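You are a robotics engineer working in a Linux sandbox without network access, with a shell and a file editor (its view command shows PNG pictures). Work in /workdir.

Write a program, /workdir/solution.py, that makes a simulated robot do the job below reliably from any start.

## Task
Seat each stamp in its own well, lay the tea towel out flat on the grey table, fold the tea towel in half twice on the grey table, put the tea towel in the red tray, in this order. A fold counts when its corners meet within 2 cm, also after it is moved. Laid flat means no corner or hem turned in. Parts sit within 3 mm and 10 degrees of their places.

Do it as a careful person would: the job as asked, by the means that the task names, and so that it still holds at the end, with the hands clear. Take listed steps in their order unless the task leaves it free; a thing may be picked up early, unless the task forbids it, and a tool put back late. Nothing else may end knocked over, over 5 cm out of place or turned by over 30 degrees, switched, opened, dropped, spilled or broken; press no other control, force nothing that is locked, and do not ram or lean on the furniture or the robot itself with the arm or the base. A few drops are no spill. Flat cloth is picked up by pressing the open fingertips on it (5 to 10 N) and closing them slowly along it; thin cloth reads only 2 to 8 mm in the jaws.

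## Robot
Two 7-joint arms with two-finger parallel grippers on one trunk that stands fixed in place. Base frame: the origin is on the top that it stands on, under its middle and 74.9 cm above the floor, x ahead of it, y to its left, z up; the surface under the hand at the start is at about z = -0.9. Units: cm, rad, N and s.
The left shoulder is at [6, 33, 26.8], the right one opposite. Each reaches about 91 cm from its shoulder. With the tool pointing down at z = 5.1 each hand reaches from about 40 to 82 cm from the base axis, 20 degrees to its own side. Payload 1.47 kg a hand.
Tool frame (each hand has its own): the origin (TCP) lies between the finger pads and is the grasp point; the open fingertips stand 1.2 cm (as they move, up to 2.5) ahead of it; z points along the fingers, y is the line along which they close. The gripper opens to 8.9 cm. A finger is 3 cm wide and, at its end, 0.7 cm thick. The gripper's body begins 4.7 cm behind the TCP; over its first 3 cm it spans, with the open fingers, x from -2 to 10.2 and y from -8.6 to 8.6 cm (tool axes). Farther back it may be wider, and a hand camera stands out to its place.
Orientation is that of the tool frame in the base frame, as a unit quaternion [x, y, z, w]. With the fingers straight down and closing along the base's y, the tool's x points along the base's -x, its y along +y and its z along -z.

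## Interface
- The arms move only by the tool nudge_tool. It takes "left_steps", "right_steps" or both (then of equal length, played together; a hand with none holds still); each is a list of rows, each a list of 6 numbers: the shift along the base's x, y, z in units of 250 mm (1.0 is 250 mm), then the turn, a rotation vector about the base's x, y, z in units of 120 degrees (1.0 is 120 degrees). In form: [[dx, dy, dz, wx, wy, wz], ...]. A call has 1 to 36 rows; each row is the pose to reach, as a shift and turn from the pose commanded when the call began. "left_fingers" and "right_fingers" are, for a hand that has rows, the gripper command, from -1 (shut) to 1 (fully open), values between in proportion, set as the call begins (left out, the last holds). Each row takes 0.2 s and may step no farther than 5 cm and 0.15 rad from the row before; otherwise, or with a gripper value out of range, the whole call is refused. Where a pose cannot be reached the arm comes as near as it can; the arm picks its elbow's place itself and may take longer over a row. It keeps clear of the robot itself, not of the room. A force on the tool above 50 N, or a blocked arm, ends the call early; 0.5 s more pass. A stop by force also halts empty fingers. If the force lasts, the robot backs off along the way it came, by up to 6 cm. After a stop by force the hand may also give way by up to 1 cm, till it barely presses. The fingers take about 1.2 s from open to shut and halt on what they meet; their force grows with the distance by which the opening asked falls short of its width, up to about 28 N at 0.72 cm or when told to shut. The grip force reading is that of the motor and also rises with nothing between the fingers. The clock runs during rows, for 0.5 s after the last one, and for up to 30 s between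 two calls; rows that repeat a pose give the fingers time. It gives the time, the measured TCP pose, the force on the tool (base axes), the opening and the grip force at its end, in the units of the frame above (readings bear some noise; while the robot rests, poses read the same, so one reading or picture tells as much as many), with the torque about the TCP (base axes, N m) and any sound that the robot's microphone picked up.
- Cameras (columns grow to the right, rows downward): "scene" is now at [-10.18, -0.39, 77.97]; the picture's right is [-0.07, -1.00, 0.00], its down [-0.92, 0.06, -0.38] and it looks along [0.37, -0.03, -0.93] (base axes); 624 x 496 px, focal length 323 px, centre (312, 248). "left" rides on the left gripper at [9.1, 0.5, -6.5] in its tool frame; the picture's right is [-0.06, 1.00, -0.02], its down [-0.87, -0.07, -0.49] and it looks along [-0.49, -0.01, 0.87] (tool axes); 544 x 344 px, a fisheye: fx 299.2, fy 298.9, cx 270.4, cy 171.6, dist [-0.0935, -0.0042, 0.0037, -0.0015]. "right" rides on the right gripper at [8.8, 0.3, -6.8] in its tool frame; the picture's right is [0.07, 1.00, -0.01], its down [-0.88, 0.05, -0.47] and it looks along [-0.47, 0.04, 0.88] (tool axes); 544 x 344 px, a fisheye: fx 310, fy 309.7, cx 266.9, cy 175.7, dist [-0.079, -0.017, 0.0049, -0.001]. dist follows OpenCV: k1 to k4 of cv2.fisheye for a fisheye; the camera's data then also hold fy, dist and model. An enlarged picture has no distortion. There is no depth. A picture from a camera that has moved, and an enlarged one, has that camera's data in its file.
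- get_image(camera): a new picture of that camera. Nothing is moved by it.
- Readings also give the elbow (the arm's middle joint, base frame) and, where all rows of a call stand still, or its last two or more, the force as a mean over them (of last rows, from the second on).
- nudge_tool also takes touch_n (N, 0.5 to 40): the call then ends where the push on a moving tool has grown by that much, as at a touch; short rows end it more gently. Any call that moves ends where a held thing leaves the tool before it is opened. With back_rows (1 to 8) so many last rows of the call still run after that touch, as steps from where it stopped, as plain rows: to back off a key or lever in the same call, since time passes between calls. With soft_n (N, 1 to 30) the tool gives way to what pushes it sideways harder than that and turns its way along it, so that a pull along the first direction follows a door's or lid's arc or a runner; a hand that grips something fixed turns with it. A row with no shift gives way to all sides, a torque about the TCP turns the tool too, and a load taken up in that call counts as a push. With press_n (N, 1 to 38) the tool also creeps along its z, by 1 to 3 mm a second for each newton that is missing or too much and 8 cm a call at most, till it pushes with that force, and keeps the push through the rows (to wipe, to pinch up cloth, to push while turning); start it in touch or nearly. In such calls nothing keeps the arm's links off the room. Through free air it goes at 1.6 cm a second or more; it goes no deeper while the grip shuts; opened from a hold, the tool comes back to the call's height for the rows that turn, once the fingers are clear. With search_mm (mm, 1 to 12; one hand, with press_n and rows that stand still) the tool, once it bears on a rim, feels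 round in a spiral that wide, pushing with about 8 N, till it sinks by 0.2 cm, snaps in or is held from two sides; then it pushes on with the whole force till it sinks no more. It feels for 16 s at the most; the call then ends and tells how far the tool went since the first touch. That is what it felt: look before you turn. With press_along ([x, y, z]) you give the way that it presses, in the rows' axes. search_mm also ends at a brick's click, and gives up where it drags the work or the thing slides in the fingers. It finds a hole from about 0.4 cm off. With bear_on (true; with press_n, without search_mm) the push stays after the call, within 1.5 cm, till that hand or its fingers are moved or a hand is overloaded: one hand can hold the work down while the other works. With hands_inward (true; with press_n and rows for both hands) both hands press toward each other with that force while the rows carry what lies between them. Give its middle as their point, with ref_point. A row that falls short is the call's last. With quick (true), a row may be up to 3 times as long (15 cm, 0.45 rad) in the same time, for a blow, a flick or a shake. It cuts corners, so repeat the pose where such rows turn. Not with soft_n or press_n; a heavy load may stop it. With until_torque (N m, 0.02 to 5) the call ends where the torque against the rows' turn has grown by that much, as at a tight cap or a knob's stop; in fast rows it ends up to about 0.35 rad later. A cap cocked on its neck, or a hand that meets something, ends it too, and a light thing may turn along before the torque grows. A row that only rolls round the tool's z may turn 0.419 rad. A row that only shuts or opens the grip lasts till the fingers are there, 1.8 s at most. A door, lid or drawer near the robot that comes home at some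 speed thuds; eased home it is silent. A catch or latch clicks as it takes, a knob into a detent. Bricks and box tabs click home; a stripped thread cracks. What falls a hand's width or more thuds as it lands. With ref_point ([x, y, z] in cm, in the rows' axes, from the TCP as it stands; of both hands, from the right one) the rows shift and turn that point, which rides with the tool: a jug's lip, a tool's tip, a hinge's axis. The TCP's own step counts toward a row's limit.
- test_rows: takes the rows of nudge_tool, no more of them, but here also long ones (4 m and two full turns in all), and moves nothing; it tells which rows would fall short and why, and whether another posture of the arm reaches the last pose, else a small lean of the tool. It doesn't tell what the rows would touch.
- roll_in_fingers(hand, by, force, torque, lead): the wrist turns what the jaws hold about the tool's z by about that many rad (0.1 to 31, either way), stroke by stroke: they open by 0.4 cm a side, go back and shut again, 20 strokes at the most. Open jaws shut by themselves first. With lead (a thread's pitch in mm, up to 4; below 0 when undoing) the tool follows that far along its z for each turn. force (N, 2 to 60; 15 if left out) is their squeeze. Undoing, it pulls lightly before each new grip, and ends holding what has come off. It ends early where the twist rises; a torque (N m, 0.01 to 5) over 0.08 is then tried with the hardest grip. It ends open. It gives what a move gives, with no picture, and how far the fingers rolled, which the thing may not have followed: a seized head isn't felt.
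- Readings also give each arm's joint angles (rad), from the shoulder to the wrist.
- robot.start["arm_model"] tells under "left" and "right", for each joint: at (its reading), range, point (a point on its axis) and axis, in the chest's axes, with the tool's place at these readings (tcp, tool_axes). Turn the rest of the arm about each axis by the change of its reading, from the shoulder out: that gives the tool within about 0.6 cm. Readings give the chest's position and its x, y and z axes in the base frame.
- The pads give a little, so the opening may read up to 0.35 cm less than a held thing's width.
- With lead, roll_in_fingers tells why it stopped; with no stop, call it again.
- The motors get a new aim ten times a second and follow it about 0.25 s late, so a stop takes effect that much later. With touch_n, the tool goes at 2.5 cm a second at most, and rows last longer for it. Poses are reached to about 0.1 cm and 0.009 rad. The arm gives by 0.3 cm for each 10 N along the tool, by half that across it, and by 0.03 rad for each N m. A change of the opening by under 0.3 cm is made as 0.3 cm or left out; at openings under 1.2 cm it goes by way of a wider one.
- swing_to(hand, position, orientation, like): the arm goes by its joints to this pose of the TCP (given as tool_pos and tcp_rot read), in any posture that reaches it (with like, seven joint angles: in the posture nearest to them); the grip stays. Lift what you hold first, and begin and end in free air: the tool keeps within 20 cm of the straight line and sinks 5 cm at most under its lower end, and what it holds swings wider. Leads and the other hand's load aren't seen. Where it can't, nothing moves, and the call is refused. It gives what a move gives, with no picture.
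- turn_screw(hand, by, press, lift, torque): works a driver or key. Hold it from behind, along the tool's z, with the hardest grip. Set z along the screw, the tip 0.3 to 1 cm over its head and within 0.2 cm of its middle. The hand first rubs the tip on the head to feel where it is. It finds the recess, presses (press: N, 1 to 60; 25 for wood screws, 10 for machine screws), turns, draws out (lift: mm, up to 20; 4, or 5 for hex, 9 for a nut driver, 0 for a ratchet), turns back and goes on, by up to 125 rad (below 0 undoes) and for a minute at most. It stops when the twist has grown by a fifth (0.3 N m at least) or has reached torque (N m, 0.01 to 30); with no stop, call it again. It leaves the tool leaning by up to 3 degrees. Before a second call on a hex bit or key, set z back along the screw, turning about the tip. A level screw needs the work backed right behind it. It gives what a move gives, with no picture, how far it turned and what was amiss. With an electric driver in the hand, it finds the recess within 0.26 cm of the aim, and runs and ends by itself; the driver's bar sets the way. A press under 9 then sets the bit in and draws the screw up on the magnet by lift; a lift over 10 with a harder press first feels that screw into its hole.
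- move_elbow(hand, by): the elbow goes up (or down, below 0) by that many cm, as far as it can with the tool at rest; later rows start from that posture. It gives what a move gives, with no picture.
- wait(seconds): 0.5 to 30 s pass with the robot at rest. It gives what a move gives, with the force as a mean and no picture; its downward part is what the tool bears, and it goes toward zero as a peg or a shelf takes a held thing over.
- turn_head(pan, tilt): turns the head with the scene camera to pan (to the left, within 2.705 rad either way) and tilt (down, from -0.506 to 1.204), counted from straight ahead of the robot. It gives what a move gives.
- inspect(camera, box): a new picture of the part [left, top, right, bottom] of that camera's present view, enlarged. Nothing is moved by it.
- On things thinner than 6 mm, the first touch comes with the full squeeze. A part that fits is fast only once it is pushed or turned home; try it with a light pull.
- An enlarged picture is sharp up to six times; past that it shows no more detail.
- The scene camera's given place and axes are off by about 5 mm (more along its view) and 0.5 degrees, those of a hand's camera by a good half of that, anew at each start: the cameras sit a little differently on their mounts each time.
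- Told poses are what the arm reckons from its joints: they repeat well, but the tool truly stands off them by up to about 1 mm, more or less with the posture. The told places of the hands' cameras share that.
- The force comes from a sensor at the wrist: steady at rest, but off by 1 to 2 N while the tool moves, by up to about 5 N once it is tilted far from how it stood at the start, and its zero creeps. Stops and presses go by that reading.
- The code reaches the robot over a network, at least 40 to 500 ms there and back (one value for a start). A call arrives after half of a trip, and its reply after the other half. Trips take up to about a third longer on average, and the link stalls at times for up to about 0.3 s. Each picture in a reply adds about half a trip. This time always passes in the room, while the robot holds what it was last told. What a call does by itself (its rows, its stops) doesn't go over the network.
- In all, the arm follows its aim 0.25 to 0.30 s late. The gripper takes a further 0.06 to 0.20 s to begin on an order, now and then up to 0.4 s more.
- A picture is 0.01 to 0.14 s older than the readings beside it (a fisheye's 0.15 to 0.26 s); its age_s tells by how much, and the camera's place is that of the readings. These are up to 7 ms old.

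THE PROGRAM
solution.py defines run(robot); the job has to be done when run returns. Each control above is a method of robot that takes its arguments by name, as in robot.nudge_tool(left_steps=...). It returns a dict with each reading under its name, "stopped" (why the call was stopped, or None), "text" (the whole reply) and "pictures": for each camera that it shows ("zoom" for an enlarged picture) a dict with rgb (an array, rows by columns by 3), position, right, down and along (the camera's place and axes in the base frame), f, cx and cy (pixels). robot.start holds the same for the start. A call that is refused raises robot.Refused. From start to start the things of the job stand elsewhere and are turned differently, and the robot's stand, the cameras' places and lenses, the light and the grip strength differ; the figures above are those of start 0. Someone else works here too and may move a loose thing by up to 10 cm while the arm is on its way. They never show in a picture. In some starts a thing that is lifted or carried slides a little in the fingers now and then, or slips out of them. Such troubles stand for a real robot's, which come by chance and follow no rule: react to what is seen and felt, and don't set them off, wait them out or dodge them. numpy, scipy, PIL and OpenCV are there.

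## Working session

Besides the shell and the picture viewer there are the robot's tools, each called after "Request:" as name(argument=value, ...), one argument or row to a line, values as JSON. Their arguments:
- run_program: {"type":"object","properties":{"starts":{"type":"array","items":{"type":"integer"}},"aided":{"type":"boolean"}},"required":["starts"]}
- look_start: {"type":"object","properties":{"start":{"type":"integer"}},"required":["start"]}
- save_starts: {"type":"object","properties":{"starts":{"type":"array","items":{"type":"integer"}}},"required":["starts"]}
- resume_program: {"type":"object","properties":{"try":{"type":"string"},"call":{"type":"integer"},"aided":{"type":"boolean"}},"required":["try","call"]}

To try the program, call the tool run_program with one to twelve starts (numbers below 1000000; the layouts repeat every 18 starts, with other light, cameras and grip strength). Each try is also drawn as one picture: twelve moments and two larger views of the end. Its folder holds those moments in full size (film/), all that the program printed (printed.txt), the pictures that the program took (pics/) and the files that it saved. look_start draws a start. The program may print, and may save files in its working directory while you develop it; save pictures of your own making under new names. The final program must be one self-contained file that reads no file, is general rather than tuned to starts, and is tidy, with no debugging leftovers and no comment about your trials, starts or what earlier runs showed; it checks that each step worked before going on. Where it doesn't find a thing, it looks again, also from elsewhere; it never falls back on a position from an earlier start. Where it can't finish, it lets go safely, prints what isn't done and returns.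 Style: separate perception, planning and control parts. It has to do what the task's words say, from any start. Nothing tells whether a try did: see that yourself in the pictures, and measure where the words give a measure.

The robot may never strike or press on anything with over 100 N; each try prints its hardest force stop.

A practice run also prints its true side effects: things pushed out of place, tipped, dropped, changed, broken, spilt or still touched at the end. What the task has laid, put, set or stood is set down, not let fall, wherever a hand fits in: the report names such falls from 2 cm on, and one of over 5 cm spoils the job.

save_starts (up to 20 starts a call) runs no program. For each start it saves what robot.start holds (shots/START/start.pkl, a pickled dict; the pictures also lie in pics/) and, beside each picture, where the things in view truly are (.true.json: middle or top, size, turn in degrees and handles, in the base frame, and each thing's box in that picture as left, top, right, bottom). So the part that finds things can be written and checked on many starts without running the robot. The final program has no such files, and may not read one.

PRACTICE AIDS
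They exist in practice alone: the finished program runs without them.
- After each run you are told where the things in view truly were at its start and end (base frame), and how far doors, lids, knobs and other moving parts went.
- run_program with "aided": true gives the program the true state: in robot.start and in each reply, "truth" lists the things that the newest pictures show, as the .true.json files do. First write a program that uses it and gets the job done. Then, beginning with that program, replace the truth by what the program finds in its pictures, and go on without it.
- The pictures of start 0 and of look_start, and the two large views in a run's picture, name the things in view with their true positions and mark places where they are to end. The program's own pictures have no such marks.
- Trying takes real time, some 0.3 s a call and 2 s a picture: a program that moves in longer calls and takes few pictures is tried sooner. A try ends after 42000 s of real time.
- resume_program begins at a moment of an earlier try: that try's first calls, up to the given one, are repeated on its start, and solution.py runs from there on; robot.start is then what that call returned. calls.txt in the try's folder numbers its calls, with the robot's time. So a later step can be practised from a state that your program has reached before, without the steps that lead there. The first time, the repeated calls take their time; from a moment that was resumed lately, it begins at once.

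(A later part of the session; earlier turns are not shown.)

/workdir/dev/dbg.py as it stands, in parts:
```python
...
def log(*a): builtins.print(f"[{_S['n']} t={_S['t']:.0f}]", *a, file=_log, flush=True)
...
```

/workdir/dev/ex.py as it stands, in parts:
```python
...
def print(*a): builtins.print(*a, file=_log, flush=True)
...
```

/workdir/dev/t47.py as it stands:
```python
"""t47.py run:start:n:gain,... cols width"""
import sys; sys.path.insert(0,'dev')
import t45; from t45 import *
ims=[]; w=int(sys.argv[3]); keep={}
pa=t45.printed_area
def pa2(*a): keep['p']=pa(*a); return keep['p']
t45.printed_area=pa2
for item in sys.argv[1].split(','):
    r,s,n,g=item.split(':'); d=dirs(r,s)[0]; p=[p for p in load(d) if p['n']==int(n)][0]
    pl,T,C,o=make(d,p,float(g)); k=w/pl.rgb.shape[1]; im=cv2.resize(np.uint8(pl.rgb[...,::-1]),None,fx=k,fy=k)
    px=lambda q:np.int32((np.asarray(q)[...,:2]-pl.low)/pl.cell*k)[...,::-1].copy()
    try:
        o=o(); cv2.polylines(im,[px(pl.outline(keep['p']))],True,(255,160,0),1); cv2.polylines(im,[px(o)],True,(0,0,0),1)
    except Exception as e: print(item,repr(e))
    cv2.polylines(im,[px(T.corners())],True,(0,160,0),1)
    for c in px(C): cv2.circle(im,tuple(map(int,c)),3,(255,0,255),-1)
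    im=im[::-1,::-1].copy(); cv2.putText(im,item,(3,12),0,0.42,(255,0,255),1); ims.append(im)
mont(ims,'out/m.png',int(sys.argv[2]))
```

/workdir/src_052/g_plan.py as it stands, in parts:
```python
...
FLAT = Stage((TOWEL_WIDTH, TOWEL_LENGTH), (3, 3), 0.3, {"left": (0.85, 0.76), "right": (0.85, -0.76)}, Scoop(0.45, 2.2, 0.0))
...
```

View /workdir/out/m.png

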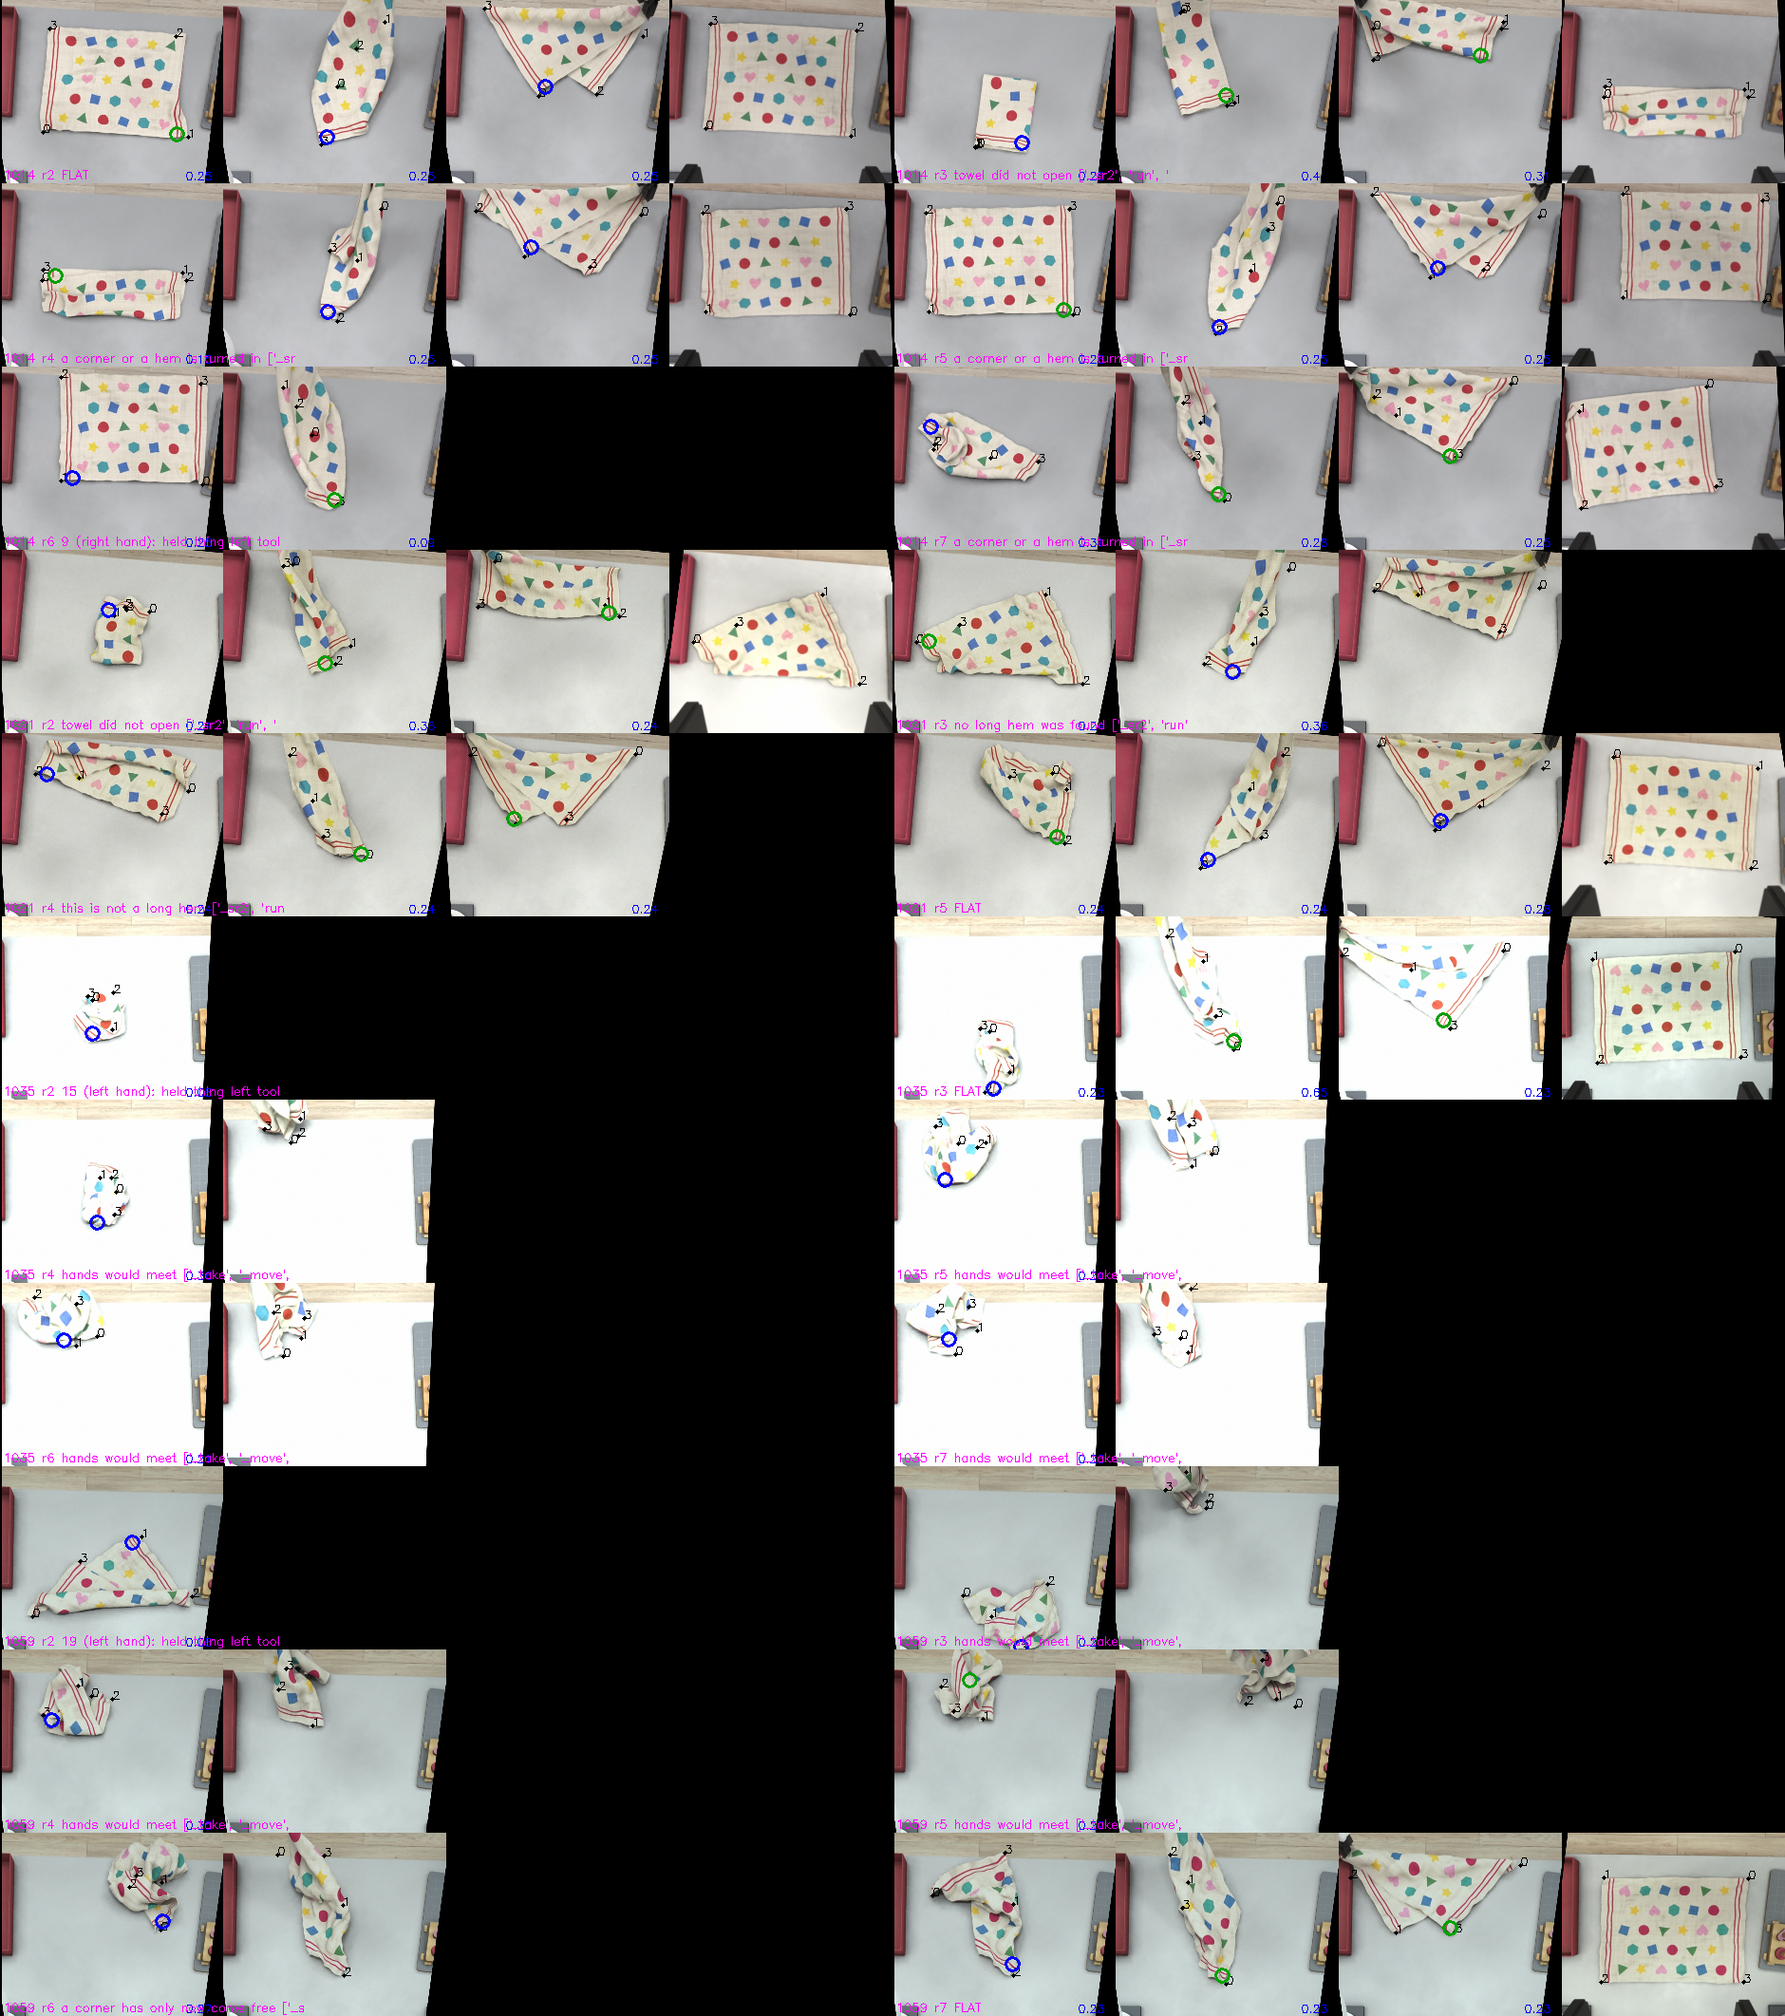

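```bash
cd /workdir; grep -B4 "hem is turned" runs/052_start1014/log.txt | grep -E "SHEET|BRUSH" | sed 's/\[\[.*\]\] sides/sides/' | tail -12;  grep -B1 "hem is turned" runs/052_start1010/log.txt | sed 's/\[\[.*\]\] sides/sides/'; N=$(grep "hem is turned" runs/052_start1014/log.txt | sed -n '2,3p' | sed 's/\[\([0-9]*\) .*/052:1014:\1:1/' | tr '\n' ','); python3 dev/t47.py ${N}052:1059:203:1,052:1059:241:1 4 480
```

```text
[792 t=1225] BRUSH 1
[796 t=1232] SHEET sides [31.25 43.15 31.16 43.38] skew 0.24 gaps [0.14 1.35 0.23 0.39] dent 0.85
[803 t=1245] BRUSH 1
[807 t=1251] SHEET sides [31.22 43.53 31.06 43.17] skew -0.07 gaps [0.03 1.45 0.32 0.35] dent 0.76
[931 t=1446] BRUSH 3
[935 t=1453] SHEET sides [31.03 43.3  31.52 43.58] skew 0.37 gaps [0.21 0.09 0.15 2.17] dent 0.25
[942 t=1466] BRUSH 3
[946 t=1473] SHEET sides [31.07 42.85 29.59 42.82] skew 1.83 gaps [0.07 0.11 2.26 0.15] dent 1.7
[1199 t=1895] SHEET sides [31.03 42.94 30.37 41.49] skew -1.55 gaps [1.87 1.16 0.23 0.05] dent 2.27
[1206 t=1906] BRUSH 0
[1213 t=1918] BRUSH 1
[1217 t=1925] SHEET sides [31.31 41.43 30.54 38.02] skew -3.29 gaps [0.38 0.01 0.17 0.08] dent 1.5
[788 t=1209] SHEET sides [30.85 39.7  31.53 41.51] skew -1.74 gaps [0.14 0.34 0.68 1.48] dent 0.22
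[788 t=1209] SETBACK a corner or a hem is turned in ['_sr2', 'run', '_smooth']
```

View /workdir/out/m.png

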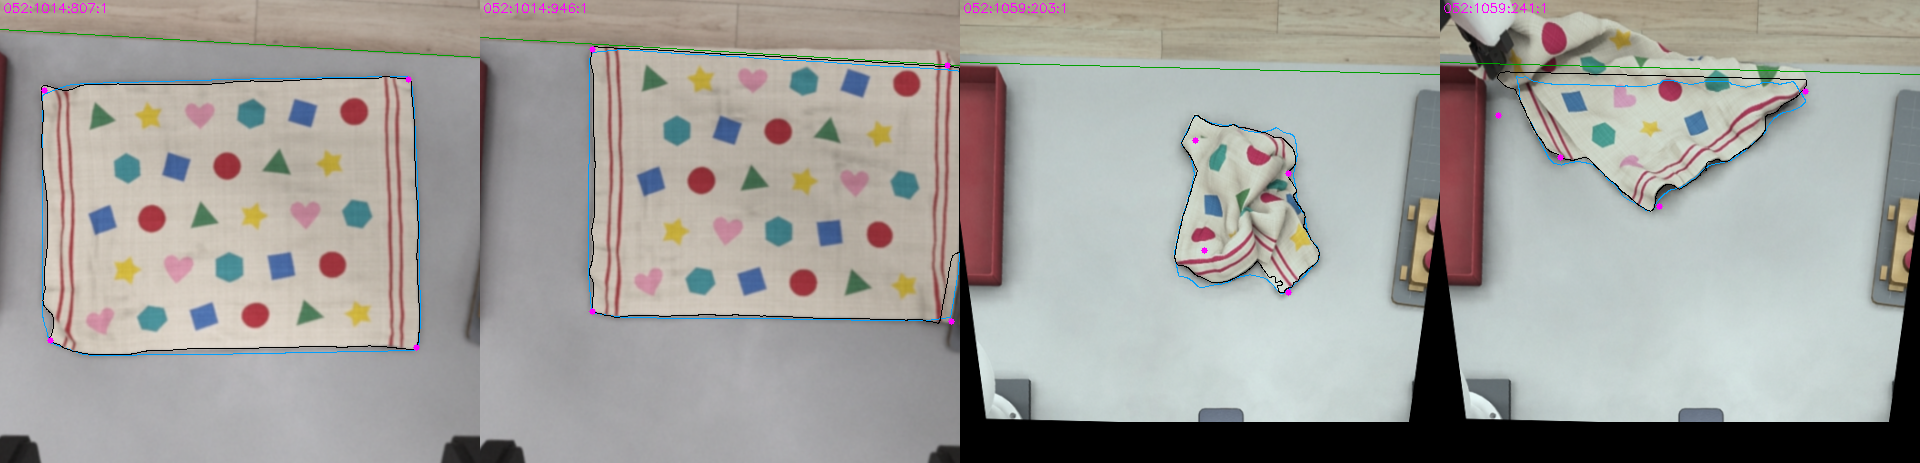

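```bash
cd /workdir; awk '/ROUND 5/{f=1} /ROUND 6/{f=0} f' runs/052_start1014/log.txt | grep -E "SHEET|SPAN" | cut -c1-175; python3 - <<'E'
import re,glob,numpy as np
np.set_printoptions(precision=1,suppress=True,linewidth=200)
out=[]
for f in sorted(glob.glob('runs/04[18]_*/log.txt')+glob.glob('runs/052_*/log.txt')):
    S=[]
    for l in open(f):
        if 'SPAN' in l: S=[]; on=True
        if 'SHEET' in l: S.append(np.array(eval(l.split('SHEET ')[1].split(' sides')[0])).mean(0))
        if ('] FLAT' in l or 'turned in' in l) and S: out.append(f"{len(S)}:{S[-1]-S[0]}")
print(' '.join(out))
E
```

```text
[856 t=1322] SPAN 47.0
[889 t=1372] SPAN 34.9
[900 t=1394] SHEET [[58.4, 24.0], [27.5, 22.9], [24.5, -16.9], [55.8, -19.8]] sides [30.93 39.98 31.46 43.86] skew 1.85 gaps [0.9  0.75 0.04 2.36] dent 0.96
[912 t=1413] SHEET [[58.2, 23.5], [27.1, 24.1], [24.7, -18.8], [56.1, -19.2]] sides [31.07 42.97 31.38 42.75] skew 1.85 gaps [0.51 0.54 0.12 2.01] dent 0.48
[924 t=1434] SHEET [[58.7, 22.9], [27.1, 24.7], [24.6, -18.6], [55.8, -20.2]] sides [31.65 43.31 31.3  43.19] skew 0.48 gaps [0.48 0.31 0.12 1.91] dent 0.36
[935 t=1453] SHEET [[60.3, 19.8], [29.3, 20.6], [27.5, -22.7], [59.0, -23.8]] sides [31.03 43.3  31.52 43.58] skew 0.37 gaps [0.21 0.09 0.15 2.17] dent 0.25
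[946 t=1473] SHEET [[62.3, 16.9], [31.2, 17.0], [30.3, -25.9], [59.9, -25.9]] sides [31.07 42.85 29.59 42.82] skew 1.83 gaps [0.07 0.11 2.26 0.15] dent 1.7
5:[0.1 0.2] 5:[1.2 1.8] 4:[-0.2 -0. ] 4:[1.6 2.4] 6:[ 1.5 -1.6] 7:[1.5 2.1] 4:[-0.2 -0.5] 5:[-0.  -0.2] 6:[ 0.  -0.3] 4:[0.  0.2] 6:[ 1.9 -2.5] 5:[-0.   0.2] 5:[-0.2 -0.6] 2:[-0.1 -0. ] 2:[-4.   2.8] 2:[0.1 0.1] 4:[ 0.3 -2. ] 4:[-0.6  0.7] 4:[-0.1  0.2] 3:[0.  0.2] 5:[-0.1  0.3] 6:[ 2.5 -2.2] 6:[-4.8 -6.2] 4:[-0.2  0.4] 3:[0.3 0.3] 2:[-0.1  0.1] 4:[ 0.1 -0.2] 3:[-0.2 -0.3] 5:[0.3 0.3] 4:[ 0.1 -1.1] 3:[ 0.1 -0.2] 5:[-0.3  0.4] 5:[ 4.4 -7. ] 7:[2.5 8.3] 3:[-0.2  0.2] 4:[ 0.  -0.1] 4:[ 0. -0.] 3:[-0.2 -0.2] 3:[-0.4 -0.4] 4:[-0.4 -0.2] 5:[-0.4  0.5] 4:[-1.2 -1.5] 7:[-1.2 -0.3] 5:[-0.1  0.3]
```

```bash
cd /workdir && wc -l src/*.py && cat src/a_base.py
```

```text
   329 src/a_base.py
   264 src/b_see.py
   276 src/c_stamps.py
   223 src/d_towel.py
    85 src/f_plan.py
   131 src/g_plan.py
   280 src/h_job.py
   533 src/i_towel.py
    55 src/z_run.py
  2176 total
"""Seat the stamps, then lay out, fold twice and put away the tea towel.

Units are cm, rad and N in the robot's base frame. The file has four parts: geometry and
control, perception, planning, and the steps of the job.
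"""
from collections import namedtuple
from contextlib import suppress
from copy import copy

import cv2
import numpy as np
from scipy import ndimage as ndi
from scipy.optimize import least_squares, linear_sum_assignment
from scipy.spatial.transform import Rotation

HANDS = ("left", "right")
SIDE = {"left": 1, "right": -1}
OTHER = {"left": "right", "right": "left"}
SHOULDER = {"left": np.array([6.0, 33.0]), "right": np.array([6.0, -33.0])}
FULL_OPENING = 8.9
TIP = 2.55            # the nearly shut fingertips stand this far ahead of the TCP
ELBOW_RADIUS = 5.5
ELBOW_LIMIT = 3.13    # folded farther, the arm swings its elbow out by itself
LONGEST_STRETCH = 64.2
UP = np.array([0.0, 0.0, 1.0])
# Balls that cover a hand with its camera: x, y, z in the tool frame, and the radius.
HAND_BALLS = np.array([[9, 0, -7, 3.5], [0, 3.5, -8, 4.5], [0, -3.5, -8, 4.5], [0, 0, -16, 5.5], [0, 0, -25, 5.5]])


class Setback(Exception):
    """A step did not work out; the caller looks again and retries or gives up."""


# ======================================================================================
# Geometry
# ======================================================================================

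def wrap(angle, period=2 * np.pi):
    return (angle + period / 2) % period - period / 2


def norm(v):
    return np.linalg.norm(v, axis=-1)


def unit(v):
    v = np.asarray(v, float)
    return v / np.maximum(norm(v), 1e-9)[..., None]


def cross(a, b):
    return a[..., 0] * b[..., 1] - a[..., 1] * b[..., 0]


def heading(v):
    return np.arctan2(v[1], v[0])


def direction(angle):
    return np.stack([np.cos(angle), np.sin(angle)], -1)


def turned(v, angle):
    c, s = np.cos(angle), np.sin(angle)
    return np.asarray(v, float) @ np.array([[c, s], [-s, c]])


def at(p, z):
    """The point or points p at the height z."""
    p = np.asarray(p, float)[..., :2]
    return np.concatenate([p, np.full(p.shape[:-1] + (1,), z)], -1)


def leaning(lean):
    """The rotation that swings a downward axis toward the level vector lean, by its length."""
    return Rotation.from_rotvec([lean[1], -lean[0], 0.0]).as_matrix()


def tool_axes(yaw, lean=(0.0, 0.0)):
    """Fingers down, the camera's side toward yaw, and then leant."""
    c, s = np.cos(yaw), np.sin(yaw)
    return leaning(lean) @ np.array([[c, s, 0.0], [s, -c, 0.0], [0.0, 0.0, -1.0]])


def yaw_and_lean(axes):
    z = axes[:, 2]
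    lean = unit(z[:2]) * np.arctan2(norm(z[:2]), -z[2])
    return heading(leaning(-lean) @ axes[:, 0]), lean


def tip_ahead(opening):
    """How far the fingertips stand ahead of the TCP."""
    return np.interp(opening, (3, 4, 6, FULL_OPENING), (TIP, 2.48, 2.15, 1.29))


def azimuth(hand, p):
    return heading(np.asarray(p[:2]) - SHOULDER[hand])


def reach_lean(hand, p):
    """The lean that keeps the arm off its own base when near, and off its full length when far."""
    out = p[..., :2] - SHOULDER[hand]
    nearest = np.interp(p[..., 2], (5, 17), (24, 30))
    farthest = 7.6 + np.sqrt(62.5 ** 2 - np.minimum(p[..., 2] - 2, 58) ** 2)
    return unit(out) * (norm(out) - np.clip(norm(out), nearest, farthest))[..., None] / 24


def arm_stretch(hand, tips, along):
    """How far the wrist is from the shoulder while the fingers point along that axis."""
    back = at(SHOULDER[hand], 26.8) - tips + (24.7 + TIP) * along
    return np.hypot(back @ along, norm(np.cross(back, along)) - 7.6)


class Line(namedtuple("Line", "point normal")):
    """A line on the table, with the side that counts as positive."""

    def distance(self, points):
        return (np.asarray(points)[..., :2] - self.point) @ self.normal

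    def foot(self, point, distance=0.0):
        """The nearest point that lies at that distance from the line."""
        return point + (distance - self.distance(point)) * self.normal

    def x_at(self, y):
        return self.point[0] - (y - self.point[1]) * self.normal[1] / self.normal[0]


# ======================================================================================
# Control
# ======================================================================================

Pose = namedtuple("Pose", "position yaw lean", defaults=(None, (0.0, 0.0)))


def exact_pose(hand, position, axes):
    """The pose that gives the tool just these axes, whatever lean its reach would add."""
    yaw, lean = yaw_and_lean(axes)
    return Pose(position, yaw, lean - reach_lean(hand, position))


class Linkage:
    """One arm's joints, to foresee where its elbow goes."""

    def __init__(self, model, chest):
        self.model = {key: np.array(model[key], float) for key in ("at", "point", "axis", "tcp", "tool_axes")}
        self.chest = np.array(chest, float)

    def _pose(self, joints):
        """The tool's position and axes, the Jacobian (m and rad) and the elbow."""
        model, turn, origin, points, axes = self.model, np.eye(3), self.chest, [], []
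        turns = Rotation.from_rotvec(model["axis"] * (joints - model["at"])[:, None]).as_matrix()
        for point, axis, own in zip(model["point"], model["axis"], turns):
            points.append(origin + turn @ point)
            axes.append(turn @ axis)
            origin, turn = origin + turn @ (point - own @ point), turn @ own
        tcp = origin + turn @ model["tcp"]
        jacobian = np.c_[np.cross(axes, tcp - np.array(points)) / 100, axes].T
        return tcp, turn @ model["tool_axes"].T, jacobian, points[3]

    def follow(self, joints, rows, free=1.0):
        """The joints and the elbow at each row, as the free joints make the least moves."""
        postures, elbows = [], []
        for position, axes in rows:
            for share in (0.5, 1.0, 1.0):
                tcp, now, jacobian, elbow = self._pose(joints)
                jacobian = jacobian * free
                error = np.r_[(position - tcp) / 100, Rotation.from_matrix(axes @ now.T).as_rotvec()]
                move = jacobian.T @ np.linalg.solve(jacobian @ jacobian.T + 1e-4 * np.eye(6), error)
                joints = joints + share * move / max(1.0, norm(move) / 0.6)
            postures.append(joints)
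            elbows.append(elbow)
        return np.array(postures), np.array(elbows)

    def swivelled(self, joints, row, twist):
        """The posture for the same pose of the tool in which the third joint reads twist."""
        q = joints
        guess = np.array([q[0] + q[2] - twist, q[1] * np.cos(q[2]), twist, q[3], 0.0, q[5], q[6] + q[4] * np.cos(q[5])])
        return self.follow(guess, [row] * 3, np.arange(7) != 2)[0][-1]


class Arms:
    """Moves the hands through lists of poses and keeps the newest readings."""

    def __init__(self, robot):
        self.robot = robot
        self.readings = robot.start
        self.linkages = {hand: Linkage(robot.start["arm_model"][hand], robot.start["chest position"])
                         for hand in HANDS}
        self.wall = None      # the line behind the robot that the elbows keep clear of
        self.gripping = set()

    def call(self, name, **arguments):
        try:
            reply = getattr(self.robot, name)(**arguments)
        except self.robot.Refused as refusal:
            raise Setback(str(refusal)) from refusal
        if "left_tool_pos" in reply:
            self.readings = reply
        return reply

    def position(self, hand):
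        return np.array(self.readings[hand + "_tool_pos"], float)

    def axes(self, hand):
        return Rotation.from_quat(self.readings[hand + "_tcp_rot"]).as_matrix()

    def yaw(self, hand):
        return yaw_and_lean(self.axes(hand))[0]

    def joints(self, hand):
        return np.array(self.readings[hand + "_joint angles"], float)

    def opening(self, hand):
        return self.readings[hand + "_grip_width"]

    def squeeze(self, hand):
        return self.readings[hand + "_grasp_force"]

    def force(self, hand):
        return np.array(self.readings[hand + "_wrist_force"], float)

    def span(self):
        return norm(self.position("left") - self.position("right"))

    def _state(self, hand):
        """Position, lean and yaw in one vector; the yaw counts the turns of the wrist."""
        p = self.position(hand)
        yaw, lean = yaw_and_lean(self.axes(hand))
        wound = azimuth(hand, p) + SIDE[hand] * self.joints(hand)[6]
        return np.r_[p, lean - reach_lean(hand, p), wound + wrap(yaw - wound)]

    def _rows(self, routes, step):
        """Cut routes into short rows; the hands pass their poses at the same time."""
        rows = {hand: [self._state(hand)] for hand in routes}
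        for poses in zip(*routes.values()):
            legs, effort, shares = {}, np.full(40, 1e-6), np.linspace(0, 1, 41)
            for hand, pose in zip(routes, poses):
                last, ahead = rows[hand][-1], azimuth(hand, pose.position)
                yaw = last[5] if pose.yaw is None else ahead + wrap(pose.yaw - ahead)
                legs[hand] = np.r_[pose.position, pose.lean, yaw] - last
                fine = last + np.outer(shares, legs[hand])
                fine[:, 3:5] += reach_lean(hand, fine)
                steps = np.diff(fine, axis=0)
                effort = np.max([effort, norm(steps[:, :3]) / step, norm(steps[:, 3:]) / 0.13], 0)
            effort = np.r_[0, np.cumsum(effort)]
            shares = np.interp(np.linspace(0, effort[-1], 2 + int(effort[-1]))[1:], effort, shares)
            for hand, leg in legs.items():
                rows[hand] += list(rows[hand][-1] + np.outer(shares, leg))
        return {hand: [(r[:3], tool_axes(r[5], r[3:5] + reach_lean(hand, r))) for r in rows[hand]] for hand in rows}

    def _mind_elbow(self, hand, rows):
        """Change the arm's posture first if it has drifted or would bring the elbow near the wall."""
        linkage, joints = self.linkages[hand], self.joints(hand)
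        enough = min(ELBOW_RADIUS + 3, self.wall.distance(self.readings[hand + "_elbow"]) - 0.7)

        def room(start):
            postures, elbows = linkage.follow(start, rows[1:])
            if postures[:, 3].max() > max(ELBOW_LIMIT, joints[3] + 0.01):
                return 0.0
            return min(self.wall.distance(elbows).min(), ELBOW_RADIUS + 3)

        present = room(joints)
        drifted = abs(joints[2]) > 0.7 and hand not in self.gripping and self.position(hand)[2] > 10
        if present >= enough and not drifted:
            return
        postures = [linkage.swivelled(joints, rows[0], twist) for twist in (0.0, -0.5, 0.5)]
        rooms = [room(posture) for posture in postures]
        if max(rooms + [present]) < min(enough, ELBOW_RADIUS + 1.5):
            raise Setback(f"the {hand} elbow has no room")
        if max(rooms) >= present + (0.0 if drifted else 0.5):
            self.call("swing_to", hand=hand, position=self.position(hand).tolist(),
                      orientation=list(self.readings[hand + "_tcp_rot"]), like=postures[np.argmax(rooms)].tolist())

    def _mind_hands(self, rows):
        """Refuse rows that bring the two hands together."""
        left, right = (np.array([p + HAND_BALLS[:, :3] @ axes.T
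                                 for p, axes in rows.get(hand, [(self.position(hand), self.axes(hand))])])
                       for hand in HANDS)
        gaps = (norm(left[:, :, None] - right[:, None]) - HAND_BALLS[:, 3:] - HAND_BALLS[:, 3]).min((1, 2))
        if gaps.min() < min(1.5, gaps[0] - 0.2):
            raise Setback("the hands would meet")

    def move(self, routes, step=4.5, opening=None, **options):
        """Take each hand through its pose or poses. Tells whether a touch ended the move."""
        routes = {hand: [r] if isinstance(r, Pose) else r for hand, r in routes.items()}
        rows = self._rows(routes, step)
        self._mind_hands(rows)
        for hand in rows if self.wall else ():
            self._mind_elbow(hand, rows[hand])
        while any(len(r) > 1 for r in rows.values()):
            steps = {hand: np.array([np.r_[(p - r[0][0]) / 25,
                                           Rotation.from_matrix(m @ r[0][1].T).as_rotvec() / np.radians(120)]
                                     for p, m in r[1:37]]) for hand, r in rows.items()}
            count = min(np.argmax(np.r_[norm(s[:, 3:]) > 0.98, True]) for s in steps.values())
            stopped = self._nudge({hand: s[:count] for hand, s in steps.items()}, opening, options)
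            if not stopped:
                rows = {hand: r[count:] for hand, r in rows.items()}
            elif "left the tool" in stopped and not self.gripping & set(routes):
                return self.move(routes, step, opening, **options)
            elif "touch_n" in options and "left the tool" not in stopped and "blocked" not in stopped:
                return True
            else:
                raise Setback(stopped)
        return False

    def go(self, hand, position, yaw=None, lean=(0.0, 0.0), **options):
        return self.move({hand: Pose(position, yaw, lean)}, **options)

    def shifted(self, hand, offset):
        """The hand's present pose, moved by an offset."""
        state = self._state(hand)
        return Pose(state[:3] + offset, None, state[3:5])

    def shift(self, hands, offset, **options):
        return self.move({hand: self.shifted(hand, offset) for hand in hands}, **options)

    def stay(self, hands, opening=None, rows=1, **options):
        """Keep the hands where they are, while the fingers move or the tools press."""
        self._nudge({hand: np.zeros((rows, 6)) for hand in hands}, opening, options)

    def _nudge(self, steps, opening, options):
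        arguments = {hand + "_steps": s.tolist() for hand, s in steps.items()}
        if opening is not None:
            command = float(np.clip(2 * opening / FULL_OPENING - 1, -1, 1))
            arguments.update({hand + "_fingers": command for hand in steps})
            self.gripping = self.gripping | set(steps) if opening == 0 else self.gripping - set(steps)
        return self.call("nudge_tool", **arguments, **options)["stopped"]
```

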